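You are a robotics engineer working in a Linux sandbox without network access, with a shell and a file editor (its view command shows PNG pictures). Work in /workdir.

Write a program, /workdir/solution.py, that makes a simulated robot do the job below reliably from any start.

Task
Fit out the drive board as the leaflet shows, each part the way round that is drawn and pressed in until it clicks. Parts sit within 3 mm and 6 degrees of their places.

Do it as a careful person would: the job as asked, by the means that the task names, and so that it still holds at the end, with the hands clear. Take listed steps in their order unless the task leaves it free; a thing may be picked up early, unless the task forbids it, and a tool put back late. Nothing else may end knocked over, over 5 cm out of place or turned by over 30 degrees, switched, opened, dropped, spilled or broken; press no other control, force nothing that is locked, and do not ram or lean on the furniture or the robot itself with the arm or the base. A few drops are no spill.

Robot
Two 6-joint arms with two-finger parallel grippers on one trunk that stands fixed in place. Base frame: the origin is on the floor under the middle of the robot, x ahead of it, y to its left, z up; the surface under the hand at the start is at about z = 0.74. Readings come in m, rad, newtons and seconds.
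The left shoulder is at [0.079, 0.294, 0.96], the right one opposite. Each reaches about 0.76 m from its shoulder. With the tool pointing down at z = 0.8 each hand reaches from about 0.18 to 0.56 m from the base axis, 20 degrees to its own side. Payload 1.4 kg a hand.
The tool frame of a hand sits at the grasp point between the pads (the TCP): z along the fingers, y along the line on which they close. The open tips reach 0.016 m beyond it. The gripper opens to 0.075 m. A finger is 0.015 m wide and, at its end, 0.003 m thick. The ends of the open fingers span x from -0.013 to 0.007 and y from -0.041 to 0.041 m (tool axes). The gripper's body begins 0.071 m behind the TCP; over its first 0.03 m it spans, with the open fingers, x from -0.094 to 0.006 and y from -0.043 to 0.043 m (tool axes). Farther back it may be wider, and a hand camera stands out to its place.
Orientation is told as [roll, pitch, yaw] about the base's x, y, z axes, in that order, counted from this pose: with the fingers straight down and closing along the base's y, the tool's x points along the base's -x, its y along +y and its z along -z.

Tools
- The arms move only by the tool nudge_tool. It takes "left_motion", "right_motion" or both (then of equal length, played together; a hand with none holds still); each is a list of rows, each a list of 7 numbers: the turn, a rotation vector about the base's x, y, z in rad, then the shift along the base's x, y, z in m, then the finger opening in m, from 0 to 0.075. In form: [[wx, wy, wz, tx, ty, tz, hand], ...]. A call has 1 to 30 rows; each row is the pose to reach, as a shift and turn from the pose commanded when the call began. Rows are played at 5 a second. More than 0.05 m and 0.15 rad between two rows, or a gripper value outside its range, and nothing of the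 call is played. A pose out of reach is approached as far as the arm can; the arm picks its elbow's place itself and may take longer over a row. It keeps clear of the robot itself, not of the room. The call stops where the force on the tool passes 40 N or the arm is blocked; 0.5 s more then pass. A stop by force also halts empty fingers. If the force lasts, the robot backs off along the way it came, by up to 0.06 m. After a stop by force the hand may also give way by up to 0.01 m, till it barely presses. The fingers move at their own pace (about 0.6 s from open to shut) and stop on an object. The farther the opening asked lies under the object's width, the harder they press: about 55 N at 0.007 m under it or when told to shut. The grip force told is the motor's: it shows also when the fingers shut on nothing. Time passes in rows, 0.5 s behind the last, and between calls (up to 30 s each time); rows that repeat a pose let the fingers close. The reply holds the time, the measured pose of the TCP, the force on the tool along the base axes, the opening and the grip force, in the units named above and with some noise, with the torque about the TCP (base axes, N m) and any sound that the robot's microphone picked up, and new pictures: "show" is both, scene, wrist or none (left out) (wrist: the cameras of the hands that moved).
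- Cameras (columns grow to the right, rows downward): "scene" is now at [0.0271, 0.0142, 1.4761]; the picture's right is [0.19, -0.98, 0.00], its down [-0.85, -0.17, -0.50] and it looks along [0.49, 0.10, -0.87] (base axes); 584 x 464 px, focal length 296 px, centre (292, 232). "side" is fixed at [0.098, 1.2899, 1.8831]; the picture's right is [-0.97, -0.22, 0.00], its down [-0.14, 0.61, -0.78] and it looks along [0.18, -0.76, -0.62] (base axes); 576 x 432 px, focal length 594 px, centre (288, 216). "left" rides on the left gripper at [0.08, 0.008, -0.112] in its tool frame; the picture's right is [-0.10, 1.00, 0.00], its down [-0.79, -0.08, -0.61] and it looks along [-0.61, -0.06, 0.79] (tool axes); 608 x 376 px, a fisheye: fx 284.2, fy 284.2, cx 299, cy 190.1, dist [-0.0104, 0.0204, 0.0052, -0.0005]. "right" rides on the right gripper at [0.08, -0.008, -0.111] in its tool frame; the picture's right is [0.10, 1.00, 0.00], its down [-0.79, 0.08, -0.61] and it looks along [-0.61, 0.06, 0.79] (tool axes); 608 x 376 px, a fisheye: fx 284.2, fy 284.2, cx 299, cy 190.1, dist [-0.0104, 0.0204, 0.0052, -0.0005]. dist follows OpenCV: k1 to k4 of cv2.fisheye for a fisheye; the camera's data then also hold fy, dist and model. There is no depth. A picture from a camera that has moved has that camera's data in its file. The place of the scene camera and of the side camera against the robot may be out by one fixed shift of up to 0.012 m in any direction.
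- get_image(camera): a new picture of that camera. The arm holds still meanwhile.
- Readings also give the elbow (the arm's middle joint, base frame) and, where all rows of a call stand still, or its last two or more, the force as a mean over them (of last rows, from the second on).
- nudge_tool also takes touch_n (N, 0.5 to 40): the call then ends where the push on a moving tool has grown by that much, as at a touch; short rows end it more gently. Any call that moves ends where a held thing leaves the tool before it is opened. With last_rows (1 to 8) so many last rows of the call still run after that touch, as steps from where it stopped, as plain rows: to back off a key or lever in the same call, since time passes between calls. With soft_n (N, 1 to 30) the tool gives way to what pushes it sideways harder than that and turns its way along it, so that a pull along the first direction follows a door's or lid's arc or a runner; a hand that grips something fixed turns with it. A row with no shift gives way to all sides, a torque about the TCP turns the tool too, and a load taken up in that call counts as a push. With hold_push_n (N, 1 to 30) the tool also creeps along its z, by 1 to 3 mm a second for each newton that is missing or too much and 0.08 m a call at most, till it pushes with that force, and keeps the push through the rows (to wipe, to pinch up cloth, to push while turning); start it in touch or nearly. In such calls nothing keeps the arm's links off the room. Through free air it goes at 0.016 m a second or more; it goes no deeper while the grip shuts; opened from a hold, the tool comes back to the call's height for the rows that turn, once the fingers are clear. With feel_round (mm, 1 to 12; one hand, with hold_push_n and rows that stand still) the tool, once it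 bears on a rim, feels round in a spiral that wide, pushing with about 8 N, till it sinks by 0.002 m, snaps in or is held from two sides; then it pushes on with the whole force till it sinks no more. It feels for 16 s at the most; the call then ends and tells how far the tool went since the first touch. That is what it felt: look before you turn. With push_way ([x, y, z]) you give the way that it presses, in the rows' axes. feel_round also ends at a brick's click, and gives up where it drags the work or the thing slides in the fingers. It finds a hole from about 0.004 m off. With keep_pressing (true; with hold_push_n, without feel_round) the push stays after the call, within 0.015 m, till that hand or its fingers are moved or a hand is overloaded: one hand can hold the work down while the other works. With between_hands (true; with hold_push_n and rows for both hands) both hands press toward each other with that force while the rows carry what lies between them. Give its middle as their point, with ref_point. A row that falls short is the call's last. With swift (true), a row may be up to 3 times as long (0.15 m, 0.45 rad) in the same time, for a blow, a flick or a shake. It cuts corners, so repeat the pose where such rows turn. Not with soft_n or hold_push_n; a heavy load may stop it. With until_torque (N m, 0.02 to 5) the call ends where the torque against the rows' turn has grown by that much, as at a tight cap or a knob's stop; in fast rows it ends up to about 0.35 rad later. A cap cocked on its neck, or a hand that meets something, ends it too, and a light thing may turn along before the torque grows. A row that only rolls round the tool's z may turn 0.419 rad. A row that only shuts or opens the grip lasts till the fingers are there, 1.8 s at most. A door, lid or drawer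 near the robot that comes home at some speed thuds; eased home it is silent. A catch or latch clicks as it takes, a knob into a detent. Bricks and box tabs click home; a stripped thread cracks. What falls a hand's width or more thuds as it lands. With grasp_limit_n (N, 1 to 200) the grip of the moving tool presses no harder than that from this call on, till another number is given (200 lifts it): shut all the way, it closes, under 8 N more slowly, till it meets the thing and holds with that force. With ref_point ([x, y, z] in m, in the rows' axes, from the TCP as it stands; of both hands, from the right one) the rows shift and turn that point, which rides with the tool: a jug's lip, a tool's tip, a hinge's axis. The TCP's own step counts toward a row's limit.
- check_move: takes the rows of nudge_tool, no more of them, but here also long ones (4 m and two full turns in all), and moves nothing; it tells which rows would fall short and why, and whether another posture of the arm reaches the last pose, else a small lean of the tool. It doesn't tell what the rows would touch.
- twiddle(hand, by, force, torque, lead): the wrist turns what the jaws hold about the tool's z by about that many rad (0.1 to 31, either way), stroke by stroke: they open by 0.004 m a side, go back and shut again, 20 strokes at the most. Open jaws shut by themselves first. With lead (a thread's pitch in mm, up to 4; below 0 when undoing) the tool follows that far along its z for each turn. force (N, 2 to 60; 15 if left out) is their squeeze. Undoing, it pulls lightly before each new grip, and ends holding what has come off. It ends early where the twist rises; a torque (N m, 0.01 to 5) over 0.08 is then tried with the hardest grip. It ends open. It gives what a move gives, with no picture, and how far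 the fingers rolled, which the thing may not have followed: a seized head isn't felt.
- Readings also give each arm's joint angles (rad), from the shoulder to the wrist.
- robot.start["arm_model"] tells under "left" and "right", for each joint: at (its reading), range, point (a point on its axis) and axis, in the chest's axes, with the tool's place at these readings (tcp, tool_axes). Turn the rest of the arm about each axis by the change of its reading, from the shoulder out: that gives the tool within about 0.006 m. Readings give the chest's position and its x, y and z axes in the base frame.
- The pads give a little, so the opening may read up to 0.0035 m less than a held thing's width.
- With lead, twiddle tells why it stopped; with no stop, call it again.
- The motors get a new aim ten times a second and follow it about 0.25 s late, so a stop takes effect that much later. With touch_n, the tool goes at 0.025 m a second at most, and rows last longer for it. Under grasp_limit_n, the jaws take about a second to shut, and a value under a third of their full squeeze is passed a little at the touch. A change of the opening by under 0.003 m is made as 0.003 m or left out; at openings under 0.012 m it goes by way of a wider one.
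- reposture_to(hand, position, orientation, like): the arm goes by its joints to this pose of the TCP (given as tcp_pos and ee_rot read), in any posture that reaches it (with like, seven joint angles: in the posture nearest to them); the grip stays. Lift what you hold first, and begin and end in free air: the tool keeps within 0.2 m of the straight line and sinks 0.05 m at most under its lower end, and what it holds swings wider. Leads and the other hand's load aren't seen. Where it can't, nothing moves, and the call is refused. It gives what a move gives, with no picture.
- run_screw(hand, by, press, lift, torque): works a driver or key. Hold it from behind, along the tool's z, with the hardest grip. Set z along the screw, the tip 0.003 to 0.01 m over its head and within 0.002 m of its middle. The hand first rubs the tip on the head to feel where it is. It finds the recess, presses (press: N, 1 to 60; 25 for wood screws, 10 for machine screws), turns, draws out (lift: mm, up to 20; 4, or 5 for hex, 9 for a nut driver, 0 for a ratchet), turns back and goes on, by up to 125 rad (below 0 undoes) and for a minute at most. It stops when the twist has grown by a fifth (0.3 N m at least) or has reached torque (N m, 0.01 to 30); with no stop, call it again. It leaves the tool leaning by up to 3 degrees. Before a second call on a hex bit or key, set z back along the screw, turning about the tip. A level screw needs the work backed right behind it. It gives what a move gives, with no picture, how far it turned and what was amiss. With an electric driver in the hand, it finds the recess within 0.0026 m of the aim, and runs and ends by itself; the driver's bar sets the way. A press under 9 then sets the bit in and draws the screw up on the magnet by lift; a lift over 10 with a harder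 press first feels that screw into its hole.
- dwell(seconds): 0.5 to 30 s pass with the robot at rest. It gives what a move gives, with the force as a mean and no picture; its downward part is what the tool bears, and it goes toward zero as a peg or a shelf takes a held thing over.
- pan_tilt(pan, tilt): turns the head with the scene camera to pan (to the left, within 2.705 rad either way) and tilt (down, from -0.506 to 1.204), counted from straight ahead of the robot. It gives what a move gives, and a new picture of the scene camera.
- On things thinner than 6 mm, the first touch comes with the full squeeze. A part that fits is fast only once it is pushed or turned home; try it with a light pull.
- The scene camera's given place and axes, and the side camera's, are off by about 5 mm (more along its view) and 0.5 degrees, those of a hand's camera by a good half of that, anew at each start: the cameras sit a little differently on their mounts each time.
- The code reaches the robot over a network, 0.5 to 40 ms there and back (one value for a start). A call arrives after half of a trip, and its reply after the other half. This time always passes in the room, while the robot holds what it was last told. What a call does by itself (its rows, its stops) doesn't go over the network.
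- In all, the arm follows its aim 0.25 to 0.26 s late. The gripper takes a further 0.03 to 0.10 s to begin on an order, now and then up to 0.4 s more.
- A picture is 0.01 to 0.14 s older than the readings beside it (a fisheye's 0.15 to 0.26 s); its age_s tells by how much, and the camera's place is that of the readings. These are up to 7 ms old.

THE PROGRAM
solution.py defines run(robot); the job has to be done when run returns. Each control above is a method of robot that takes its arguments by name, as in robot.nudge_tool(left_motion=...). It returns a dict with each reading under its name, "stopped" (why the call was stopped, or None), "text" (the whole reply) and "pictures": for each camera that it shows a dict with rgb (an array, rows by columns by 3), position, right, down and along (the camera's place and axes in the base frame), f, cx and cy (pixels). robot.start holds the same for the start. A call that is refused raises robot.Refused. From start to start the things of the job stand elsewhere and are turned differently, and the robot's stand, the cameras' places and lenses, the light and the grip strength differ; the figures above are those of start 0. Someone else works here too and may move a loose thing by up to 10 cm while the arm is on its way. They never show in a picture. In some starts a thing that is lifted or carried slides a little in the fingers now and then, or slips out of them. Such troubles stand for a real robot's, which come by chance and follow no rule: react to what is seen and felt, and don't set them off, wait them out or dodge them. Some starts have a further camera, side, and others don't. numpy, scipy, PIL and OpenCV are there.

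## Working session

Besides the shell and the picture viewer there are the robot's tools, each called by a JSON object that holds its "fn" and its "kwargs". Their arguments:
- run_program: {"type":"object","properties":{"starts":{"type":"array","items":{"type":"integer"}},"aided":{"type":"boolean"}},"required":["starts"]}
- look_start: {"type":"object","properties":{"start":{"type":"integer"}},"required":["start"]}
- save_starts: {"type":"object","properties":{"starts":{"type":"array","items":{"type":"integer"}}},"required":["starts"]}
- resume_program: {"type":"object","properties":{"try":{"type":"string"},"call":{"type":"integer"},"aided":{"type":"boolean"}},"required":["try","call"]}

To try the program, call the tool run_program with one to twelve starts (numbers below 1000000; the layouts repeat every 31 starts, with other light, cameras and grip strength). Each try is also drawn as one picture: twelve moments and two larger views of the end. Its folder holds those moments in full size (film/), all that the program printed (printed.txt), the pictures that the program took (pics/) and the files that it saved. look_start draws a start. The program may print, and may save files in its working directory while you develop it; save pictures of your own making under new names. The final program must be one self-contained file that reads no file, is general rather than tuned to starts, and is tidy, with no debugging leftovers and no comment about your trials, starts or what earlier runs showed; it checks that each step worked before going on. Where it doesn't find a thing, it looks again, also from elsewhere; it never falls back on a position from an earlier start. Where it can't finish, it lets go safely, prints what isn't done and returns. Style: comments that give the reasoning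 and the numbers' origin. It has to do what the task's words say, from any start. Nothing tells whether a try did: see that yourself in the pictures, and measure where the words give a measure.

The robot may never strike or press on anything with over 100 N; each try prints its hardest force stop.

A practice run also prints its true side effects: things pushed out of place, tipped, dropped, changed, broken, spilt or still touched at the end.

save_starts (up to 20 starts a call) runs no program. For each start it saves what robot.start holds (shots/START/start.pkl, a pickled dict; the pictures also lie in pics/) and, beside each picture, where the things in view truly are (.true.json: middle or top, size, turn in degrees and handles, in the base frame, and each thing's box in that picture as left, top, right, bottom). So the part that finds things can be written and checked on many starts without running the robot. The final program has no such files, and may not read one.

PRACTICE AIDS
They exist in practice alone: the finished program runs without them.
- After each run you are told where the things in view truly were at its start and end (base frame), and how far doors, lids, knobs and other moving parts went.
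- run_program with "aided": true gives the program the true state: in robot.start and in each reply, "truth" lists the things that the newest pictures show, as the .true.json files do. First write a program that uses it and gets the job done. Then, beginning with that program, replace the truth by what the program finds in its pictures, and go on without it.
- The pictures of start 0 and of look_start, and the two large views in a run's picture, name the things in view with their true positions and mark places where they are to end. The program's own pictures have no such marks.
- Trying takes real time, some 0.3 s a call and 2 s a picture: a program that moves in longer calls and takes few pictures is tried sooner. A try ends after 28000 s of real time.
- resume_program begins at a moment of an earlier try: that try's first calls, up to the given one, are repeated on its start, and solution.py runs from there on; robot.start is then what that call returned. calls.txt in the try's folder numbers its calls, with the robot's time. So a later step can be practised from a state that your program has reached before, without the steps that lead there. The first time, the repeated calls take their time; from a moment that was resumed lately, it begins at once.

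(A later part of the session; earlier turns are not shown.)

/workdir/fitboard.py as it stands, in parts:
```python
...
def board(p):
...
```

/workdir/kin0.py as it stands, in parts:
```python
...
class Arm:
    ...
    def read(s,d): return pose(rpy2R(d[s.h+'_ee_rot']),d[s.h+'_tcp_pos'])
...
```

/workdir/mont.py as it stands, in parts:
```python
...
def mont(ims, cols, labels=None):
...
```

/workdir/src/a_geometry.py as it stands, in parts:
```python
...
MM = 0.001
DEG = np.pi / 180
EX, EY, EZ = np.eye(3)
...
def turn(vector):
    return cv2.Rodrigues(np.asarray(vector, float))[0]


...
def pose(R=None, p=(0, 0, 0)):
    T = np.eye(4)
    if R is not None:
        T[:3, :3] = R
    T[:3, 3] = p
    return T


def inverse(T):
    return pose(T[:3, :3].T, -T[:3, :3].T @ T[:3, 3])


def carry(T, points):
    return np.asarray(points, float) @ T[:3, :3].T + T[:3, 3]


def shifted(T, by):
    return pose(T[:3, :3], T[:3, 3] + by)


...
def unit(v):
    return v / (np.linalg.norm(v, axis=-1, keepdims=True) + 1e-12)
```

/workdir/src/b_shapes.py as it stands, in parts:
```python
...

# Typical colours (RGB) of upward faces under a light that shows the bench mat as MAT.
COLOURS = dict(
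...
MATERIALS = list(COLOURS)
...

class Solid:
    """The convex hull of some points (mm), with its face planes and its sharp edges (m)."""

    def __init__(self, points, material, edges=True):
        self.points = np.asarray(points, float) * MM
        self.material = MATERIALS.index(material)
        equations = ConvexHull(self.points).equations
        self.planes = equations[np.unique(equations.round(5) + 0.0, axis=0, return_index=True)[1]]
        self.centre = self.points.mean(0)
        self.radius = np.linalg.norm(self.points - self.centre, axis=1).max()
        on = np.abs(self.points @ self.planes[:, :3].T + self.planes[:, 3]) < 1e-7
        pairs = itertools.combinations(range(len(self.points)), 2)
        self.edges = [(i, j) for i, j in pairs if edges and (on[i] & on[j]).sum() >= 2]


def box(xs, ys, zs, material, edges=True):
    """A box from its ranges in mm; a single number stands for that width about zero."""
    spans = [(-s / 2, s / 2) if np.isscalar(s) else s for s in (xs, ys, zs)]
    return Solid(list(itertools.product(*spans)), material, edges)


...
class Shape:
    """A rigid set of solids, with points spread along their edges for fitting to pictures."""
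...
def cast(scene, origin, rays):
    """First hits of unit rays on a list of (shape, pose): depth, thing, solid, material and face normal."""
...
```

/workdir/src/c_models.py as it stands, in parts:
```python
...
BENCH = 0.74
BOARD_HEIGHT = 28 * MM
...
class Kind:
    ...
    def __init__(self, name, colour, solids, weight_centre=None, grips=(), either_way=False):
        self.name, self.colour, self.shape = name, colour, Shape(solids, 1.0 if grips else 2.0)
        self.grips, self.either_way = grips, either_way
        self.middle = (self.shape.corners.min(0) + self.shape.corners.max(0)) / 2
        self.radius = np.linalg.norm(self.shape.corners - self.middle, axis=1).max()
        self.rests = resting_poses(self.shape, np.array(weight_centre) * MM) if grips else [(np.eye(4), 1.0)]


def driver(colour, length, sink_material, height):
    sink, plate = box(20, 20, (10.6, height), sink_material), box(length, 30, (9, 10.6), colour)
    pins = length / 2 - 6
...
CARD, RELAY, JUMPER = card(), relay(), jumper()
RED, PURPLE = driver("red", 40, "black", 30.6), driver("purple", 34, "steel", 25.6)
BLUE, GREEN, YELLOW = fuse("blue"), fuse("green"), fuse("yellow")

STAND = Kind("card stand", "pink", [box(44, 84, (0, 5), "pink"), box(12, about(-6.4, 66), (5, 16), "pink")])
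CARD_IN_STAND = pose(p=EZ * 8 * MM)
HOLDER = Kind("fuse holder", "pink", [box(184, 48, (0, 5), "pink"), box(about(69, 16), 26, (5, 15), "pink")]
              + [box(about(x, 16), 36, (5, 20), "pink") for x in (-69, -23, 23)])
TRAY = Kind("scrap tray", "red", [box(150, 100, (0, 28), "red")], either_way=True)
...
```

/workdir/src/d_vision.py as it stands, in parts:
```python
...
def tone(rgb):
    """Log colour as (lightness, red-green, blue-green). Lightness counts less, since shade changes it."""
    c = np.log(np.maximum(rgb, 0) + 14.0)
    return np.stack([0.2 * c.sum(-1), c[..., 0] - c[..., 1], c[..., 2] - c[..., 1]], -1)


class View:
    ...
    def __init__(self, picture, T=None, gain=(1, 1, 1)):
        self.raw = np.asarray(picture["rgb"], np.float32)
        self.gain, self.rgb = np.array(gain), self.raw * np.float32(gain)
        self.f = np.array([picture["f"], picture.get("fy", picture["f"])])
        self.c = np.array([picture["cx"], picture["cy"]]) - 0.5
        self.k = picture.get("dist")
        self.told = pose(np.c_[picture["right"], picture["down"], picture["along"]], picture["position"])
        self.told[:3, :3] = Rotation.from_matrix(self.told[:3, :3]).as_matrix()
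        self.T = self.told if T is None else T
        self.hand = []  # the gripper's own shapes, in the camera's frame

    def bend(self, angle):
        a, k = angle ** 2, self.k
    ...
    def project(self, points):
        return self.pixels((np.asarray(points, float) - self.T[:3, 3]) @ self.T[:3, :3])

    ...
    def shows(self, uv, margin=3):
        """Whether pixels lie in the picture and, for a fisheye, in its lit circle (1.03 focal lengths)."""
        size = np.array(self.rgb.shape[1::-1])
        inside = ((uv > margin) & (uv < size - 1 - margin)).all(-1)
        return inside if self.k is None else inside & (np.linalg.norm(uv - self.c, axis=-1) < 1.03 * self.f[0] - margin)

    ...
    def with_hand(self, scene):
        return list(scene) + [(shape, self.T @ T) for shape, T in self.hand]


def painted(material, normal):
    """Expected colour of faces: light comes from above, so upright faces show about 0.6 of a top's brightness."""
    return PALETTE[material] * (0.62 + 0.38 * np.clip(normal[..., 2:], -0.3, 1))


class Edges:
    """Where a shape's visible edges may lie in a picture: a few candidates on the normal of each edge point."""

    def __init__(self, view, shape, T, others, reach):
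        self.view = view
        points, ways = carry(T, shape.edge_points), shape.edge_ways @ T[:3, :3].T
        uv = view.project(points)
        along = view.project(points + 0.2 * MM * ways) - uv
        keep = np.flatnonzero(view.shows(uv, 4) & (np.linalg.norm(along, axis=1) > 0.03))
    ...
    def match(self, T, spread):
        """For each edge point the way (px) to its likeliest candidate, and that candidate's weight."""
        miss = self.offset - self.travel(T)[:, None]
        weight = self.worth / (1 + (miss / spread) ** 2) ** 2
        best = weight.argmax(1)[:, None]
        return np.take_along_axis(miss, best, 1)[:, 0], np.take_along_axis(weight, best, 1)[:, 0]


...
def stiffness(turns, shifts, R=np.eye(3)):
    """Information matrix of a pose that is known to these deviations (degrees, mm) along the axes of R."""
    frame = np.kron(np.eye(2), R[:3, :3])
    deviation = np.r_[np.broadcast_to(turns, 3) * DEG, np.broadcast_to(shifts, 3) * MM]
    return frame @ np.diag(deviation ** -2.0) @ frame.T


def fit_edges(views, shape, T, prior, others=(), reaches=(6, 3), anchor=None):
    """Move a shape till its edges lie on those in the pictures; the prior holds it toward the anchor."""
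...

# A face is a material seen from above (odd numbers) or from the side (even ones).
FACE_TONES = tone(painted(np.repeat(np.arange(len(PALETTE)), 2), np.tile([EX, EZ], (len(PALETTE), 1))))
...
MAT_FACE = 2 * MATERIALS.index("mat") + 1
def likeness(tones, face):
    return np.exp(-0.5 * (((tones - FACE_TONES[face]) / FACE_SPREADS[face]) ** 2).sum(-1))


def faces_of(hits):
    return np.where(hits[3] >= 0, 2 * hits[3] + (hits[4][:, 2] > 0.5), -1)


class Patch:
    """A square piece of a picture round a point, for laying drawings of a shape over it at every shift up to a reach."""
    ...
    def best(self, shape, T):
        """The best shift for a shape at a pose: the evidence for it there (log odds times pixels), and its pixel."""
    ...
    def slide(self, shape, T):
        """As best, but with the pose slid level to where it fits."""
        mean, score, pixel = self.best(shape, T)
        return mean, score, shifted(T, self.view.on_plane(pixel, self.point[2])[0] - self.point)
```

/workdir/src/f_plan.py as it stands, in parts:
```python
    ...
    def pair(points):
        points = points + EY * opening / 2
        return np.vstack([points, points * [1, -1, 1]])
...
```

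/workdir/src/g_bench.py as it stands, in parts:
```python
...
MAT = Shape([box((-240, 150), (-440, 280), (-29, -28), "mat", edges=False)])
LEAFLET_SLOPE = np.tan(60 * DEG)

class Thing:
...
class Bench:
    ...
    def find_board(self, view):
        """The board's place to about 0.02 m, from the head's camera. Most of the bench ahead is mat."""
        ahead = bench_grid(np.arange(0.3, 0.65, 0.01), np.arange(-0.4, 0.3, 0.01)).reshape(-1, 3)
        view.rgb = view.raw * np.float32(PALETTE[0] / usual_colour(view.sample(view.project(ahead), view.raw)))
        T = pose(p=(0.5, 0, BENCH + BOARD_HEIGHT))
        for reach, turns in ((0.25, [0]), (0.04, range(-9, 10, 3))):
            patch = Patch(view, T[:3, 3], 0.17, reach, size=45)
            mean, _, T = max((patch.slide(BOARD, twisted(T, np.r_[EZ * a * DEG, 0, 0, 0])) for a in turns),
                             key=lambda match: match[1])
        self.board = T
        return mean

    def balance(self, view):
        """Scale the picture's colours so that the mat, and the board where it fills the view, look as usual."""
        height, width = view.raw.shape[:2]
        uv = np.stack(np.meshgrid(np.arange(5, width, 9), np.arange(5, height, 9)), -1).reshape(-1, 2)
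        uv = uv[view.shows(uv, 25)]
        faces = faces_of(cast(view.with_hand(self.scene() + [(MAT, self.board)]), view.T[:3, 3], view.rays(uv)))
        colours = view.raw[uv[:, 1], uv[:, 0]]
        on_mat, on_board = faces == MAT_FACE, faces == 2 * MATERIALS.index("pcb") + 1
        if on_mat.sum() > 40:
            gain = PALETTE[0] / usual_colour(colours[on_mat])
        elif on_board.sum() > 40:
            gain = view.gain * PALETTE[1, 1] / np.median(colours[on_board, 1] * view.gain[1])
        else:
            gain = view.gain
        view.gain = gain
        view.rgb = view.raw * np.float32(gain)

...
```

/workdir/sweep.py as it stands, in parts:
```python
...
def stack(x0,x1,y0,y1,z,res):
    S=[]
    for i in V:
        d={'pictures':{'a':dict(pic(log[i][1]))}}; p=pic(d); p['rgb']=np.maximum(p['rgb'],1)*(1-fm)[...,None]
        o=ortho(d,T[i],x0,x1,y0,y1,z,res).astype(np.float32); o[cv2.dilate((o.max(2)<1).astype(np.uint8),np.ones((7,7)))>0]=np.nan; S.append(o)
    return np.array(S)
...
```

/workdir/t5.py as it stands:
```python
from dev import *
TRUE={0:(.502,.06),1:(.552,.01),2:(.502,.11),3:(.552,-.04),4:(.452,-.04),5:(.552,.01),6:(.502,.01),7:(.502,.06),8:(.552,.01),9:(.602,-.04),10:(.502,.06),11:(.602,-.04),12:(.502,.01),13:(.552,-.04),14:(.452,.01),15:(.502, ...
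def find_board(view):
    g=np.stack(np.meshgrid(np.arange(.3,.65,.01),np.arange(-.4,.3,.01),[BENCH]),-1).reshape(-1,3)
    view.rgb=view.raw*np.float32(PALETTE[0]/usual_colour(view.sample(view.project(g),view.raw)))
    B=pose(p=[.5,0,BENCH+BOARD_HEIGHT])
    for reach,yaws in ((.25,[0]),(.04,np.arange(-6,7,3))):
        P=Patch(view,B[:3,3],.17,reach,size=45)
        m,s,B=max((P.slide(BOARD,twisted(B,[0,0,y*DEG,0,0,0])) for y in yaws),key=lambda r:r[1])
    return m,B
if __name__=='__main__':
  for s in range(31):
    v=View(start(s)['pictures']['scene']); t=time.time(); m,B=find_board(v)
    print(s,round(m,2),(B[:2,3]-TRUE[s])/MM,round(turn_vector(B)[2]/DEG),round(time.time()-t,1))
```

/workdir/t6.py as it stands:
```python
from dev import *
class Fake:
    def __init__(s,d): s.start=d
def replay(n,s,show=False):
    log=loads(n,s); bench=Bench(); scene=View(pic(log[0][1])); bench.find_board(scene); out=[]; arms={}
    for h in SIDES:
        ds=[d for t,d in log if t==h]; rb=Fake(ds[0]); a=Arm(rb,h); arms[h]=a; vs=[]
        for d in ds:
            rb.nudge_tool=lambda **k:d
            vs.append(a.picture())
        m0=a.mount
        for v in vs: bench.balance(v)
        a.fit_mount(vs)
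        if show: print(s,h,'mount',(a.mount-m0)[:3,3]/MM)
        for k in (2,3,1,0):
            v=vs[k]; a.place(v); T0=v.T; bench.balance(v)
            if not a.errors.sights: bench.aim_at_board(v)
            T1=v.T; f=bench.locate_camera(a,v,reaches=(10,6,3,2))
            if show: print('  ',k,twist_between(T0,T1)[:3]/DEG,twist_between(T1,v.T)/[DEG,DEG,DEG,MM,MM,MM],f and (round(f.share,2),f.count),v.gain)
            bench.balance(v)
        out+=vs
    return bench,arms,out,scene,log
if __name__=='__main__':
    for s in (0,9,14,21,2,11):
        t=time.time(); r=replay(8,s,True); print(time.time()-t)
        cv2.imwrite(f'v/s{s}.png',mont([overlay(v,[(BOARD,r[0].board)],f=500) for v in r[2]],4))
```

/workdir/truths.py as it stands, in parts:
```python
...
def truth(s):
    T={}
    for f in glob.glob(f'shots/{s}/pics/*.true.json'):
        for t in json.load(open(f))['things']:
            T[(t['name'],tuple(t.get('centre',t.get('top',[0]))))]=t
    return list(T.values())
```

```bash
cd /workdir && python3 - <<'EOF'
s=open('src/g_bench.py').read()
s=s.rstrip('\n')+'''

    def spots(self, view, kind, *without):
        """Points on the bench or the board where a picture shows a kind's colour unexplained, with their strength."""
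        height, width = view.raw.shape[:2]
        uv = np.stack(np.meshgrid(np.arange(0, width, 2), np.arange(0, height, 2)), -1)
        scene = self.scene(*without)
        key = (id(view.T), len(scene))
        if view.backdrop[0] != key:
            rays = view.rays(uv)
            hits = cast(view.with_hand([(BENCH_TOP, self.board)] + scene), view.T[:3, 3], rays)
            view.backdrop = key, rays, hits
        _, rays, hits = view.backdrop
        tones, faces = tone(view.rgb[::2, ::2]), faces_of(hits).reshape(uv.shape[:2])
        usable = view.shows(uv) & ((hits[1] >= 0) & (hits[1] <= len(scene))).reshape(uv.shape[:2])
        face = 2 * MATERIALS.index(kind.colour)
        own = np.maximum(likeness(tones, face), likeness(tones, face + 1))
        other = np.maximum.reduce([likeness(tones, f) for f in (MAT_FACE, MAT_FACE - 1, np.maximum(faces, 0))])
        blur = 0.007 * view.f[0] / 2 / max(1.2 * (view.T[2, 3] - BENCH), 0.15)
        strength = cv2.GaussianBlur(np.float32(usable * own / (own + 3 * other + 0.2)), (0, 0), blur)
        peaks = (strength == cv2.dilate(strength, np.ones((7, 7)))) & (strength > 0.08) & usable
        return [(strength.flat[k], view.T[:3, 3] + rays[k] * hits[0][k] - rays[k] * 0.008 / min(rays[k, 2], -0.3) * -1)
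                for k in np.flatnonzero(peaks)]

    def visible_share(self, view, point, radius, others):
        ring = point + radius * np.array([(0, 0, 0.3), (1, 0, 0), (-1, 0, 0), (0, 1, 0), (0, -1, 0)])
        to = ring - view.T[:3, 3]
        depth = cast(view.with_hand(others), view.T[:3, 3], unit(to))[0]
        return (view.shows(view.project(ring), 5) & (depth > np.linalg.norm(to, axis=1) - radius)).mean()

    def best_views(self, views, point, radius, others, count):
        worth = [self.visible_share(v, point, radius, others) ** 3 / np.linalg.norm(v.T[:3, 3] - point) for v in views]
        return [views[k] for k in np.argsort(worth)[::-1][:count] if worth[k] > 0.3 * max(worth)]

    def examine(self, kind, point, views, *without, reach=0.02):
        """The likeliest pose of a thing of that kind near a point, and how well it explains the pictures (0 to 1)."""
        others = self.scene(*without)
        views = self.best_views(views, point + 0.005 * EZ, 0.6 * min(kind.radius, 0.04), others, 3)
        if not views:
            return 0, None
        floor = BENCH + (BOARD_HEIGHT if self.over_board(point) else 0) + kind.raised
        guesses = []
        for rest, tip in kind.distinct_rests:
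            middle = carry(rest, kind.middle)
            patch = Patch(views[0], np.r_[point[:2], floor + middle[2]], kind.radius, reach, others)
            for heading in np.arange(0, 360, 15) * DEG:
                T = pose(turn(EZ * heading), np.r_[point[:2], floor]) @ shifted(rest, -middle * [1, 1, 0])
                guesses.append(patch.slide(kind.shape, T)[1:])
        guesses.sort(key=lambda guess: -guess[0])
        found = []
        for _, T in guesses[:6]:
            T = fit_part(views, kind, T, stiffness((0.5, 0.5, 8), (4, 4, 0.7)), others, (6, 3)).T
            found.append((agreement(views, kind, T, others), T))
        return max(found, key=lambda pair: pair[0])

    def over_board(self, point):
        return (np.abs(carry(inverse(self.board), point)[:2]) < (0.092, 0.125)).all()

    def search(self, kind, views, count, *without):
        """Up to that many things of a kind that the pictures show and that are not known yet, the clearest first."""
        spots = sorted((spot for view in views for spot in self.spots(view, kind, *without)), key=lambda spot: -spot[0])
        known = [t for t in self.things if t not in without and t.kind.colour == kind.colour]
        tried, found = [], []
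        for _, point in spots:
            near = [np.linalg.norm((point - t.middle)[:2]) < 0.8 * t.kind.radius for t in known + [t for _, t in found]]
            if any(near) or any(np.linalg.norm((point - p)[:2]) < 0.018 for p in tried):
                continue
            tried.append(point)
            score, T = self.examine(kind, point, views, *without, reach=max(0.02, 0.9 * kind.radius))
            if score > CONVINCING:
                found.append((score, Thing(kind, T)))
            if len(tried) >= count + 3:
                break
        found.sort(key=lambda pair: -pair[0])
        return found


def fit_part(views, kind, T, prior, others, reaches):
    """fit_edges with the prior taken about the part's middle and not about its origin."""
    lever = np.eye(6)
    lever[3:, :3] = np.cross(T[:3, :3] @ kind.middle, np.eye(3))
    return fit_edges(views, kind.shape, T, lever.T @ prior @ lever, others, reaches)


def agreement(views, kind, T, others):
    """How well a pose explains the pictures, by its colours and by its edges."""
    colours, edges = [], []
    for view in views:
        colours.append(Patch(view, carry(T, kind.middle), kind.radius, MM, others).best(kind.shape, T)[0])
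        found = Edges(view, kind.shape, T, others, 2)
        edges.append(found.match(T, 1.0)[1][~found.crease])
    return 0.2 * np.mean(colours) + np.hstack(edges).sum() / max(len(np.hstack(edges)), 20)


'''
s=s.replace('LEAFLET_SLOPE =','BENCH_TOP = Shape([box((-255, 230), (-440, 390), (-29, -28), "mat", edges=False)])\nCONVINCING = 0.0\nLEAFLET_SLOPE =')
s=s.replace("view.T[:3, 3] + rays[k] * hits[0][k] - rays[k] * 0.008 / min(rays[k, 2], -0.3) * -1","view.T[:3, 3] + rays[k] * (hits[0][k] + 0.008 / min(rays[k, 2], -0.3))")
open('src/g_bench.py','w').write(s)
s=open('src/d_vision.py').read()
s=s.replace("        self.hand = []  # the gripper's own shapes, in the camera's frame\n","        self.hand = []  # the gripper's own shapes, in the camera's frame\n        self.backdrop = (None,)\n")
open('src/d_vision.py','w').write(s)
s=open('src/c_models.py').read()
s=s.replace('''else [(np.eye(4), 1.0)]
''','''else [(np.eye(4), 1.0)]
        # A part that is the same either way round looks alike on opposite sides.
        self.distinct_rests = [(T, tip) for T, tip in self.rests if not either_way or T[2, :2].sum() > -0.1]
        self.raised = 0
''')
s=s.replace('''CARD_IN_STAND = pose(p=EZ * 8 * MM)
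''','''CARD.distinct_rests.append((pose(p=EZ * 8 * MM), 0))
''')
open('src/c_models.py','w').write(s)
EOF
cat > t7.py <<'EOF'
from t6 import *
from t5 import TRUE
ORDER=[(TRAY,1),(HOLDER,1),(CARD,1),(RED,3),(PURPLE,3),(BLUE,1),(GREEN,1),(YELLOW,1),(JUMPER,1),(RELAY,2)]
def check(s,bench,th):
    c=th.middle-bench.board[:3,3]+[*TRUE[s%31],.768]
    ts=[t for t in truth(s%31) if t['name'].split()[-1]==th.kind.name.split()[-1]]
    if not ts: return 'no truth'
    t=min(ts,key=lambda t:np.linalg.norm(t['centre']-c))
    yaw=np.arctan2(th.T[1,0],th.T[0,0])/DEG
    return f"err {np.round((c-t['centre'])/MM)} dyaw {(yaw-t['yaw']+90)%360-180:.0f} tilt {np.arccos(th.T[2,2])/DEG:.0f}/{t['tilt']}"
if __name__=='__main__':
  for s in map(int,sys.argv[2:]):
    bench,arms,views,scene,log=replay(int(sys.argv[1]),s); t0=time.time()
    for kind,n in ORDER:
        found=bench.search(kind,views,n)
        print(s,kind.name,[round(a,2) for a,_ in found],[check(s,bench,th) for a,th in found[:n]],round(time.time()-t0))
        bench.things+=[th for a,th in found[:n]]
    pickle.dump((bench.board,[(t.kind.name,t.T) for t in bench.things]),open(f'v/det{s}.pkl','wb'))
EOF
python3 t7.py 8 21 9
```

```text
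21 scrap tray [np.float64(0.56)] ['err [ 4. -4. -2.] dyaw 178 tilt 1/0'] 2
21 fuse holder [np.float64(0.87), np.float64(0.08), np.float64(0.05)] ['no truth'] 5
21 processor card [] [] 10
21 red driver [np.float64(0.51), np.float64(0.49), np.float64(0.46), np.float64(0.08)] ['err [ 0.  0. -0.] dyaw 1 tilt 0/0', 'err [1. 0. 0.] dyaw -0 tilt 0/0', 'err [ 0. -0.  0.] dyaw 0 tilt 0/0'] 17
21 purple driver [np.float64(0.42), np.float64(0.19), np.float64(0.06)] ['err [ 0. -0.  0.] dyaw -1 tilt 0/0', 'err [ 1.  0. -0.] dyaw -1 tilt 0/0', 'err [-4.  3.  4.] dyaw -21 tilt 69/0'] 23
21 blue fuse [np.float64(0.33)] ['err [13. -3. -2.] dyaw 3 tilt 88/11'] 27
21 green fuse [np.float64(0.42)] ['err [-1. -1. -3.] dyaw -149 tilt 88/68'] 31
21 yellow fuse [np.float64(0.68)] ['err [-0.  1. -1.] dyaw -180 tilt 88/88'] 34
21 loop jumper [np.float64(0.73)] ['err [ 1.  1. -1.] dyaw -173 tilt 90/90'] 36
21 relay [np.float64(0.38), np.float64(0.32), np.float64(0.07)] ['err [ 2. -1. -1.] dyaw 180 tilt 90/90', 'err [ 1.  0. -1.] dyaw 173 tilt 90/90'] 41
9 scrap tray [np.float64(0.71)] ['no truth'] 2
9 fuse holder [np.float64(0.72), np.float64(0.43)] ['no truth'] 5
9 processor card [np.float64(0.34)] ['err [ 0. -0. -1.] dyaw -1 tilt 2/1'] 10
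9 red driver [np.float64(0.49), np.float64(0.38), np.float64(0.26)] ['err [-0. -0.  1.] dyaw 0 tilt 0/0', 'err [ 0. -0. -0.] dyaw -1 tilt 0/0', 'err [-0. -0.  0.] dyaw 0 tilt 0/0'] 17
9 purple driver [np.float64(0.43), np.float64(0.32)] ['err [ 1. -0. -0.] dyaw -0 tilt 0/0', 'err [ 0.  0. -0.] dyaw 0 tilt 0/0'] 19
9 blue fuse [np.float64(0.75)] ['err [0. 1. 1.] dyaw -180 tilt 88/78'] 21
9 green fuse [np.float64(0.55)] ['err [ 0.  0. -1.] dyaw 180 tilt 88/88'] 24
9 yellow fuse [np.float64(0.65), np.float64(0.01), np.float64(0.0)] ['err [ 1.  0. -1.] dyaw 180 tilt 88/88'] 27
9 loop jumper [np.float64(0.79)] ['err [ 0. -0. -1.] dyaw 180 tilt 90/90'] 28
9 relay [np.float64(0.01)] ['err [-175.   31.   32.] dyaw -78 tilt 180/90'] 32
```

```bash
cd /workdir && cat > t8.py <<'EOF'
from t7 import *
from collections import defaultdict
def from_truth(s,bench,views):
    out=[]; off=bench.board[:3,3]-[*TRUE[s%31],.768]; seen=[]
    for t in truth(s%31):
        n=t['name']; c=np.array(t['centre'])+off
        if any(np.linalg.norm(c-p)<.002 and n==m for p,m in seen): continue
        seen.append((c,n))
        kinds={'motor driver':[RED if t['size'][1]>.037 else PURPLE],'processor card':[CARD],'card stand':[STAND],'fuse holder':[HOLDER],'scrap tray':[TRAY],'blade fuse':[BLUE,GREEN,YELLOW],'plug-in relay':[RELAY],'loop jumper':[JUMPER]}.get(n)
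        if not kinds: continue
        if t['tilt']>5 and t['tilt'] not in (88,89,90): continue
        best=[]
        for k in kinds:
            vs=bench.best_views(views,c,.015,bench.scene(),3)
            for R in ([np.eye(3)] if t['tilt']<5 else [turn(EX*np.pi/2),turn(-EX*np.pi/2)]):
                R=turn(EZ*(t['yaw']+90)*DEG)@R; T=pose(R,c-R@k.middle)
                T=fit_part(vs,k,T,stiffness((.5,.5,2),(2,2,1)),bench.scene(),(4,2)).T
                best.append((agreement(vs,k,T,bench.scene()),k,T))
        a,k,T=max(best,key=lambda r:r[0]); out.append(Thing(k,T))
    return out
if __name__=='__main__':
  S=defaultdict(list); ims=[]
  for s in (0,9,14,21,2,11):
    bench,arms,views,scene,log=replay(8,s); bench.things=from_truth(s,bench,views)
    pickle.dump([(t.kind.name,t.T) for t in bench.things],open(f'v/tr{s}.pkl','wb'))
    names=['mat','board']+[t.kind.name for t in bench.things]
    for v in views:
        bench.balance(v)
        uv=np.stack(np.meshgrid(np.arange(608),np.arange(376)),-1)
        h=cast(v.with_hand([(MAT,bench.board)]+bench.scene()),v.T[:3,3],v.rays(uv))
        key=np.float32((h[1]*100+faces_of(h)).reshape(376,608)); K=np.ones((3,3))
        ok=(cv2.erode(key,K)==cv2.dilate(key,K))&v.shows(uv,10)&(h[0].reshape(376,608)<.42)&(key>=0)
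        for k in np.unique(key[ok]):
            k=int(k); px=v.rgb[ok&(key==k)]
            if len(px)>=6: S[(names[k//100] if k//100<len(names) else 'hand',MATERIALS[k%100//2],k%2)].append(px[np.random.randint(0,len(px),40)])
    for t in bench.things:
        if t.kind in(PURPLE,RELAY,CARD,RED):
            v=bench.best_views(views,t.middle,.015,bench.scene(t),1)[0]; u=v.project(t.middle).astype(int)
            ims.append(cv2.resize(cv2.getRectSubPix(np.uint8(np.clip(v.rgb,0,255)),(56,56),tuple(map(float,u)))[::-1,::-1,::-1].copy(),None,fx=3,fy=3,interpolation=cv2.INTER_CUBIC))
  for k in sorted(S):
    px=np.vstack(S[k]); t=tone(px); q=np.percentile(t,[16,50,84],axis=0)
    print(k,len(S[k]),np.median(px,0).round(),'tone',q[1],'sd',(q[2]-q[0])/2)
  cv2.imwrite('v/a.png',mont(ims,9))
EOF
python3 t8.py
```

```text
('blue fuse', 'blue', 0) 7 [26. 47. 65.] tone [ 2.43 -0.43  0.24] sd [0.1  0.12 0.14]
('blue fuse', 'blue', 1) 9 [ 80. 132. 195.] tone [ 2.97 -0.43  0.35] sd [0.07 0.05 0.03]
('blue fuse', 'steel', 1) 9 [219. 233. 211.] tone [ 3.27 -0.08 -0.09] sd [0.06 0.03 0.06]
('board', 'black', 0) 40 [ 9. 24. 13.] tone [ 2.01 -0.52 -0.37] sd [0.26 0.25 0.12]
('board', 'black', 1) 42 [25. 31. 24.] tone [ 2.22 -0.08 -0.13] sd [0.28 0.12 0.11]
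('board', 'blue', 1) 46 [ 47.  90. 136.] tone [ 2.75 -0.53  0.37] sd [0.13 0.13 0.07]
('board', 'green', 1) 41 [ 48. 122.  63.] tone [ 2.67 -0.78 -0.57] sd [0.13 0.16 0.07]
('board', 'grey', 0) 48 [10. 16. 10.] tone [ 1.95 -0.21 -0.21] sd [0.11 0.15 0.1 ]
('board', 'grey', 1) 48 [55. 58. 52.] tone [ 2.54 -0.04 -0.08] sd [0.14 0.02 0.02]
('board', 'pcb', 1) 48 [ 53. 106.  67.] tone [ 2.67 -0.56 -0.38] sd [0.17 0.2  0.09]
('board', 'socket', 0) 33 [17. 55. 23.] tone [ 2.25 -0.79 -0.61] sd [0.12 0.13 0.07]
('board', 'socket', 1) 2 [ 99. 148. 101.] tone [ 2.92 -0.36 -0.35] sd [0.04 0.06 0.03]
('board', 'steel', 0) 48 [61. 72. 57.] tone [ 2.6  -0.13 -0.15] sd [0.11 0.06 0.15]
('board', 'steel', 1) 48 [122. 131. 119.] tone [ 2.95 -0.06 -0.09] sd [0.12 0.01 0.02]
('board', 'white', 0) 28 [75. 84. 64.] tone [ 2.69 -0.09 -0.24] sd [0.09 0.05 0.03]
('board', 'white', 1) 25 [181. 189. 157.] tone [ 3.15 -0.02 -0.17] sd [0.08 0.02 0.02]
('board', 'yellow', 1) 39 [167. 149.  40.] tone [ 2.86  0.11 -1.11] sd [0.16 0.04 0.3 ]
('card stand', 'pink', 0) 7 [93. 61. 58.] tone [ 2.66  0.36 -0.04] sd [0.05 0.05 0.02]
('card stand', 'pink', 1) 9 [167. 122. 119.] tone [ 3.    0.29 -0.02] sd [0.08 0.03 0.01]
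('fuse holder', 'pink', 0) 12 [89. 53. 51.] tone [ 2.6   0.43 -0.03] sd [0.08 0.05 0.04]
('fuse holder', 'pink', 1) 13 [189. 138. 134.] tone [ 3.07  0.29 -0.03] sd [0.06 0.03 0.01]
('green fuse', 'green', 0) 16 [29. 71. 37.] tone [ 2.43 -0.63 -0.52] sd [0.15 0.19 0.14]
('green fuse', 'green', 1) 18 [ 65. 174.  86.] tone [ 2.84 -0.84 -0.62] sd [0.06 0.13 0.07]
('green fuse', 'steel', 1) 17 [171. 185. 159.] tone [ 3.13 -0.06 -0.13] sd [0.15 0.03 0.04]
('hand', 'finger', 0) 144 [45. 48. 41.] tone [ 2.44 -0.03 -0.12] sd [0.37 0.03 0.04]
('hand', 'finger', 1) 12 [165. 166. 139.] tone [ 3.08 -0.02 -0.14] sd [0.1  0.01 0.02]
('loop jumper', 'orange', 0) 18 [83. 44. 19.] tone [ 2.42  0.53 -0.57] sd [0.12 0.15 0.16]
('loop jumper', 'orange', 1) 19 [213. 115.  53.] tone [ 2.9   0.57 -0.65] sd [0.04 0.07 0.13]
('loop jumper', 'wire', 1) 15 [99. 64. 51.] tone [ 2.64  0.34 -0.18] sd [0.17 0.3  0.06]
('mat', 'mat', 1) 48 [128. 157. 131.] tone [ 3.02 -0.19 -0.16] sd [0.08 0.02 0.01]
('processor card', 'black', 1) 2 [51. 57. 52.] tone [ 2.53 -0.13 -0.07] sd [0.07 0.03 0.06]
('processor card', 'gold', 0) 3 [84. 58. 57.] tone [ 2.62  0.28 -0.02] sd [0.2  0.03 0.02]
('processor card', 'navy', 0) 14 [29. 39. 49.] tone [ 2.37 -0.18  0.16] sd [0.09 0.13 0.08]
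('processor card', 'navy', 1) 1 [42. 55. 74.] tone [ 2.55 -0.21  0.2 ] sd [0.02 0.01 0.01]
('processor card', 'steel', 0) 13 [ 98. 113.  93.] tone [ 2.85 -0.14 -0.18] sd [0.07 0.07 0.02]
('processor card', 'steel', 1) 10 [137. 142. 120.] tone [ 3.   -0.04 -0.15] sd [0.05 0.02 0.02]
('purple driver', 'black', 0) 8 [12. 12. 13.] tone [ 1.97 -0.05  0.04] sd [0.12 0.09 0.15]
('purple driver', 'purple', 1) 81 [ 79.  62. 104.] tone [2.73 0.19 0.43] sd [0.1  0.07 0.12]
('purple driver', 'steel', 0) 80 [79. 82. 82.] tone [ 2.73 -0.02 -0.03] sd [0.12 0.04 0.1 ]
('purple driver', 'steel', 1) 79 [131. 137. 119.] tone [ 2.98 -0.03 -0.13] sd [0.13 0.02 0.03]
('purple driver', 'white', 1) 37 [186. 193. 178.] tone [ 3.18 -0.03 -0.08] sd [0.09 0.01 0.02]
('red driver', 'black', 0) 80 [25. 19. 15.] tone [ 2.1   0.2  -0.11] sd [0.16 0.28 0.06]
('red driver', 'black', 1) 82 [32. 32. 29.] tone [ 2.28 -0.02 -0.07] sd [0.2  0.06 0.05]
('red driver', 'red', 1) 83 [133.  57.  50.] tone [ 2.68  0.67 -0.11] sd [0.14 0.2  0.03]
('red driver', 'white', 1) 48 [204. 202. 180.] tone [ 3.21 -0.   -0.11] sd [0.07 0.02 0.01]
('relay', 'gold', 1) 31 [124. 108.  41.] tone [ 2.75  0.12 -0.75] sd [0.18 0.05 0.15]
('relay', 'grey', 0) 42 [28. 34. 26.] tone [ 2.26 -0.13 -0.15] sd [0.14 0.08 0.08]
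('relay', 'grey', 1) 42 [62. 65. 59.] tone [ 2.6  -0.04 -0.07] sd [0.08 0.02 0.02]
('relay', 'steel', 0) 13 [ 92. 101.  86.] tone [ 2.8  -0.08 -0.14] sd [0.12 0.02 0.02]
('scrap tray', 'red', 0) 12 [105.  50.  39.] tone [ 2.6   0.73 -0.17] sd [0.12 0.46 0.03]
('scrap tray', 'red', 1) 12 [156.  62.  50.] tone [ 2.73  0.86 -0.16] sd [0.17 0.18 0.04]
('yellow fuse', 'steel', 1) 8 [128. 132. 109.] tone [ 2.95 -0.03 -0.16] sd [0.16 0.04 0.04]
('yellow fuse', 'yellow', 0) 12 [86. 78. 22.] tone [ 2.53  0.08 -0.94] sd [0.17 0.07 0.32]
('yellow fuse', 'yellow', 1) 12 [224. 203.  41.] tone [ 2.96  0.12 -1.32] sd [0.15 0.08 0.57]
```

View /workdir/v/a.png

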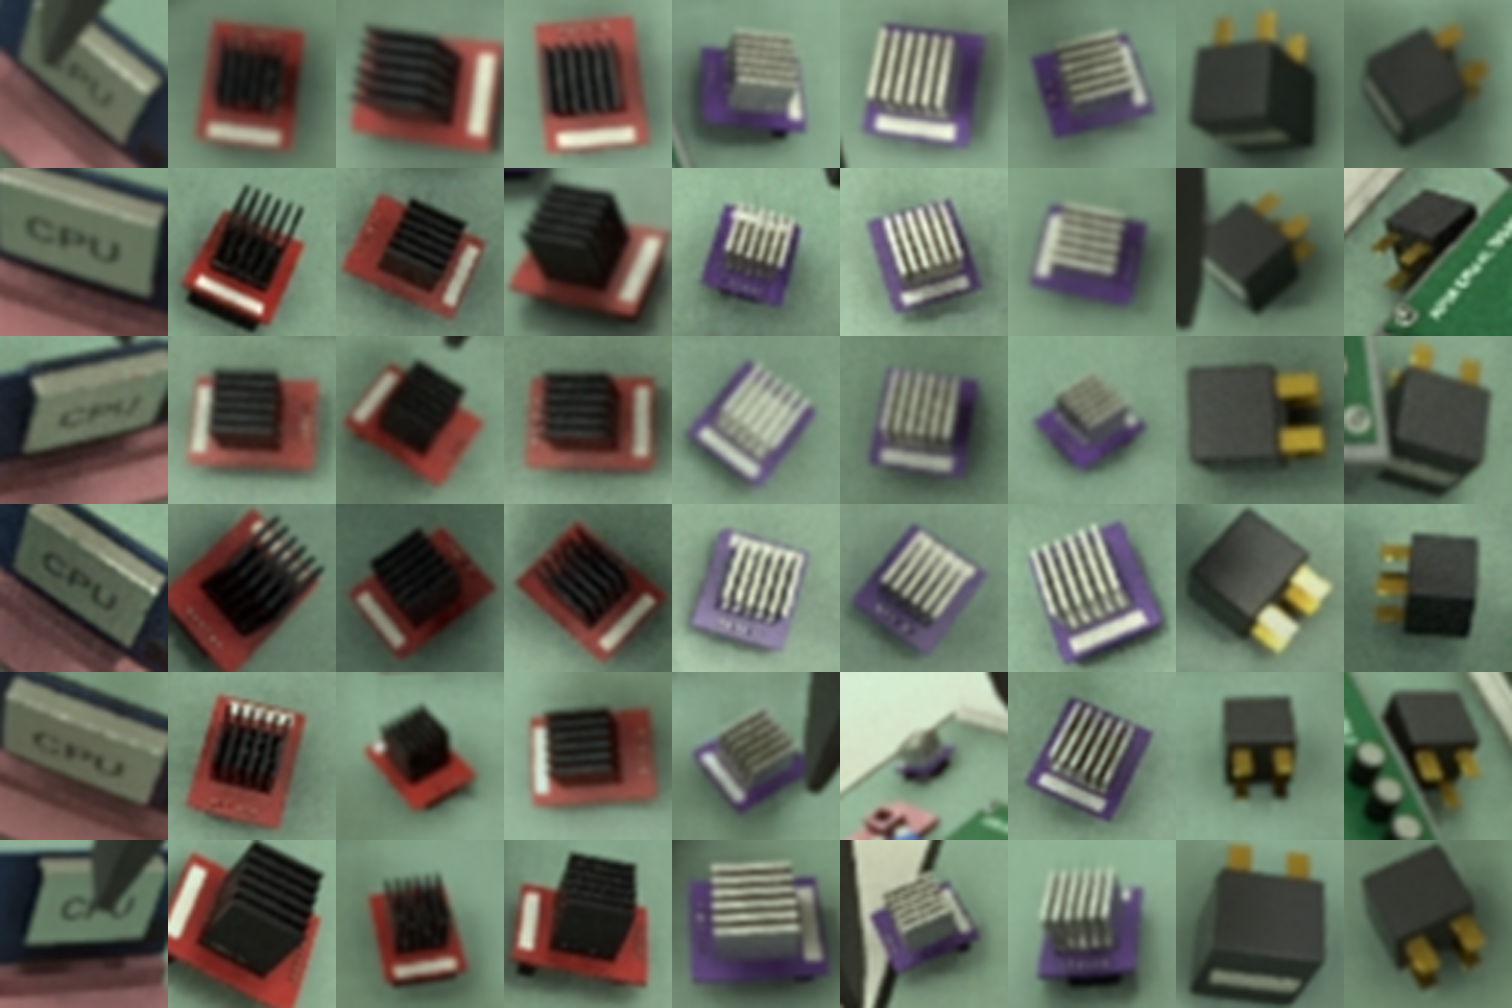

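```bash
cd /workdir && python3 - <<'EOF'
import re
s=open('src/b_shapes.py').read()
a=s.index('# Typical colours'); b=s.index('class Solid')
s=s[:a]+'''# Typical colours (RGB) of each material on upright faces and on top, in pictures that are balanced on the bench mat.
COLOURS = dict(
    mat=((90, 110, 100), (132, 157, 144)), pcb=((31, 60, 42), (52, 106, 72)), black=((16, 18, 16), (31, 31, 31)),
    grey=((22, 25, 22), (62, 63, 62)), steel=((86, 92, 87), (155, 158, 152)), white=((88, 92, 80), (200, 197, 190)),
    red=((88, 35, 31), (144, 55, 53)), purple=((41, 30, 60), (81, 60, 116)), yellow=((98, 82, 24), (220, 195, 50)),
    green=((30, 75, 41), (64, 165, 90)), blue=((27, 50, 86), (72, 120, 200)), orange=((90, 46, 22), (219, 112, 57)),
    gold=((82, 68, 28), (145, 120, 47)), navy=((29, 38, 56), (43, 55, 82)), pink=((94, 57, 59), (185, 131, 140)),
    socket=((18, 55, 25), (70, 140, 88)), finger=((44, 45, 44), (52, 53, 52)), wire=((60, 25, 22), (108, 55, 46)))
MATERIALS = list(COLOURS)
# A face is a material on an upright side (even numbers) or on top (odd ones).
PALETTE = np.array(list(COLOURS.values()), float).reshape(-1, 3)
MAT_SHADE, MAT_FACE, PCB_FACE = 0, 1, 3


'''+s[b:]
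open('src/b_shapes.py','w').write(s)
s=open('src/d_vision.py').read()
a=s.index('def painted'); b=s.index('class Edges')
s=s[:a]+'''def painted(material, normal):
    """Expected colour of faces, between that of a side and that of a top."""
    up = np.clip(normal[..., 2:], 0, 1)
    return PALETTE[2 * material] * (1 - up) + PALETTE[2 * material + 1] * up


'''+s[b:]
a=s.index('# A face is a material seen'); b=s.index('def faces_of')
s=s[:a]+'''def tone_scales():
    """For each face, the matrix that turns a miss in tone into deviations.

    Gloss and the camera's saturation change a colour's strength by a quarter, its hue much less. Dark faces are noisy,
    and steel may be anything from dull to glaring. The mat is the colour that pictures are balanced on.
    """
    scales = []
    for face, (colour, (_, a, b)) in enumerate(zip(PALETTE, tone(PALETTE))):
        strength, noise = np.hypot(a, b), 2.5 / (colour.mean() + 14)
        light = 0.2 if MATERIALS[face // 2] in ("steel", "gold", "black", "finger") or face % 2 == 0 else 0.16
        spread = (light, 0.06, 0.04) if face <= MAT_FACE else (light, 0.035 + noise + 0.27 * strength, 0.035 + noise + 0.08 * strength)
        c, s = unit(np.array([a + 1e-6, b]))
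        scales.append(np.array([[1, 0, 0], [0, c, s], [0, -s, c]]) / np.array(spread)[:, None])
    return np.float32(scales)


FACE_TONES, FACE_SCALES = np.float32(tone(PALETTE)), tone_scales()


def likeness(tones, face):
    miss = np.einsum("...ij,...j->...i", FACE_SCALES[face], tones - FACE_TONES[face])
    return np.exp(-0.5 * (miss ** 2).sum(-1))


'''+s[b:]
s=s.replace("MAT_FACE - 1","MAT_SHADE")
open('src/d_vision.py','w').write(s)
s=open('src/g_bench.py').read()
s=s.replace("MAT_FACE - 1","MAT_SHADE").replace("PALETTE[0]","PALETTE[MAT_FACE]").replace('2 * MATERIALS.index("pcb") + 1','PCB_FACE').replace("PALETTE[1, 1]","PALETTE[PCB_FACE, 1]")
open('src/g_bench.py','w').write(s)
EOF
sed -i 's/\[round(a,2) for a,_ in found\]/[round(float(a),2) for a,_ in found]/' t7.py
(python3 t7.py 8 21 0 14 > v/o1.txt &  python3 t7.py 8 9 2 11 > v/o2.txt; wait); cat v/o1.txt v/o2.txt | sed "s/err //g; s/dyaw //g; s/tilt //g; s/\. / /g; s/'//g"
```

```text
21 scrap tray [0.75, 0.01] [[ 1 -3 -1.] -0 1/0] 3
21 fuse holder [0.69, 0.65, 0.07] [no truth] 6
21 processor card [0.53, 0.53, 0.51, 0.51] [[ 0  1 -0.] 0 1/1] 11
21 red driver [0.76, 0.75, 0.66, 0.11, 0.03] [[1 0 0.] -0 0/0, [ 0  0 -0.] 0 0/0, [ 0 -0  0.] 0 0/0] 19
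21 purple driver [0.77, 0.75, 0.73, 0.2, 0.16, 0.04] [[ 0 -0 -0.] -1 0/0, [ 0 -0 -0.] -0 0/0, [ 1  0 -0.] -1 0/0] 30
21 blue fuse [0.39] [[14 -3 -2.] -7 88/11] 35
21 green fuse [0.58, 0.02] [[-1 -1 -4.] -150 88/68] 39
21 yellow fuse [0.84, 0.15, 0.1, 0.06] [[ 0  1 -1.] -180 88/88] 42
21 loop jumper [0.96] [[ 0  0 -0.] -179 90/90] 43
21 relay [0.81, 0.77, 0.32, 0.11, 0.02] [[ 2 -1 -1.] 180 90/90, [ 1  0 -1.] 180 90/90] 49
0 scrap tray [0.77] [[-0 -5 -1.] -1 1/0] 3
0 fuse holder [0.98, 0.55, 0.06] [[0 0 1.] -0 0/0] 6
0 processor card [0.52, 0.52, 0.52, 0.52] [[ 1 -1 -0.] -0 1/1] 11
0 red driver [0.64, 0.57, 0.55] [[-0  0 -0.] -0 0/0, [-0  0 -0.] 0 1/0, [-1  0 -1.] -0 0/0] 18
0 purple driver [0.68, 0.65, 0.63, 0.23, 0.11, 0.04] [[ 0 -0 -0.] -1 0/0, [0 1 0.] -0 0/0, [0 0 0.] -1 0/0] 29
0 blue fuse [0.79] [[-0  1 -0.] 179 88/88] 33
0 green fuse [0.8] [[ 1 -0 -1.] 179 88/88] 37
0 yellow fuse [0.76, 0.04, 0.0, 0.0] [[ 1  0 -0.] -180 88/88] 41
0 loop jumper [0.87] [[-0 -0  0.] 179 90/90] 44
0 relay [0.76, 0.74, 0.14] [[-0  0 -1.] 180 90/90, [-0 -1 -1.] 180 90/90] 50
14 scrap tray [0.85, 0.34, 0.0] [[-0 -4 -2.] -180 1/0] 2
14 fuse holder [0.78, 0.05, 0.03] [[ 0 -0 -0.] 0 0/0] 4
14 processor card [0.32, 0.32, 0.11, 0.03] [[-0 -0 -0.] 2 1/1] 9
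14 red driver [0.71, 0.67, 0.5, 0.08] [[ 0 -0  0.] -1 0/0, [ 0  0 -0.] 0 0/0, [0 0 0.] -1 0/0] 15
14 purple driver [0.74, 0.66, 0.63, 0.18, 0.16, 0.05] [[ 1 -1 -0.] -0 0/0, [ 0 -0 -0.] -1 0/0, [ 0  0 -1.] 0 0/0] 25
14 blue fuse [0.79, 0.13] [[ 1  1 -0.] 180 88/88] 28
14 green fuse [0.78] [[ 0  0 -0.] 180 88/88] 32
14 yellow fuse [0.31, 0.04, 0.0, 0.0] [[ 2  0 -4.] 94 88/89] 35
14 loop jumper [0.83, 0.04] [[ 1 -0 -0.] 180 90/90] 39
14 relay [0.78, 0.78, 0.71, 0.56, 0.25] [[-0  1 -0.] 179 90/90, [-0  1 -0.] 179 90/90] 43
9 scrap tray [0.72] [no truth] 2
9 fuse holder [0.66, 0.5] [no truth] 5
9 processor card [0.68, 0.44] [[ 0 -0 -1.] -1 2/1] 10
9 red driver [0.66, 0.6, 0.53, 0.14] [[-0 -0  0.] 0 0/0, [-0  0 -0.] -1 0/0, [-0 -0  0.] 0 0/0] 18
9 purple driver [0.79, 0.74, 0.74, 0.22, 0.03, 0.0] [[ 1 -0 -0.] -0 0/0, [ 0 -0 -0.] -1 0/0, [ 0  0 -0.] 1 0/0] 28
9 blue fuse [0.86] [[0 1 1.] -180 88/78] 32
9 green fuse [0.79] [[ 0  0 -1.] -180 88/88] 36
9 yellow fuse [0.79, 0.15, 0.0] [[ 1  0 -0.] 180 88/88] 40
9 loop jumper [1.0, 0.06] [[ 0 -0 -1.] 180 90/90] 42
9 relay [0.82, 0.71, 0.39] [[-1  0  0.] -180 90/90, [-0  0 -0.] 178 90/90] 47
2 scrap tray [0.75, 0.0] [[-1 -2 -1.] 180 1/0] 2
2 fuse holder [0.67, 0.59] [[19  0  0.] -180 0/0] 4
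2 processor card [0.64, 0.64, 0.62, 0.54] [[ 1  0 -1.] -0 2/1] 8
2 red driver [0.76, 0.66, 0.6, 0.12] [[ 1  0 -0.] -1 0/0, [0 0 0.] 0 0/0, [-0  0  0.] -1 1/0] 17
2 purple driver [0.88, 0.8, 0.72, 0.14, 0.04] [[-0 -0  0.] -0 0/0, [ 1  0 -0.] 0 0/0, [0 0 0.] -0 0/0] 26
2 blue fuse [0.71, 0.08] [[ 0 -1 -3.] -24 88/100] 29
2 green fuse [0.92, 0.18] [[ 0 -0 -0.] 180 88/88] 33
2 yellow fuse [0.92, 0.13, 0.08, 0.0] [[ 0 -1 -1.] -179 88/88] 36
2 loop jumper [1.03, 0.21, 0.09, 0.03] [[ 1 -0 -0.] -180 90/90] 38
2 relay [0.75, 0.69, 0.14, 0.1, 0.02] [[-1 -0 -0.] -179 90/90, [ 0 -0 -0.] 179 91/90] 42
11 scrap tray [0.8, 0.03] [no truth] 2
11 fuse holder [1.04, 0.05, 0.05, 0.04] [no truth] 5
11 processor card [0.44, 0.27] [[ 3 -2 -2.] 3 1/1] 8
11 red driver [0.79, 0.77, 0.6, 0.1, 0.05] [[ 1 -1 -1.] -0 0/0, [-0 -0 -0.] -1 0/0, [0 0 0.] -0 0/0] 14
11 purple driver [0.89, 0.76, 0.72, 0.2, 0.11] [[ 0 -1 -1.] 1 0/0, [-0 -0  0.] -0 0/0, [-0 -0 -0.] -0 0/0] 22
11 blue fuse [0.79] [[ 0 -0 -1.] -180 88/88] 25
11 green fuse [0.89] [[ 1  0 -1.] -180 88/88] 29
11 yellow fuse [0.06, 0.06, 0.05, 0.03] [[-307 -245   12.] 25 180/88] 32
11 loop jumper [0.96, 0.09, 0.06] [[ 0 -1 -1.] 175 90/90] 35
11 relay [0.85, 0.8, 0.0] [[1 1 0.] 180 90/90, [ 1  1 -1.] -180 90/90] 40
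```

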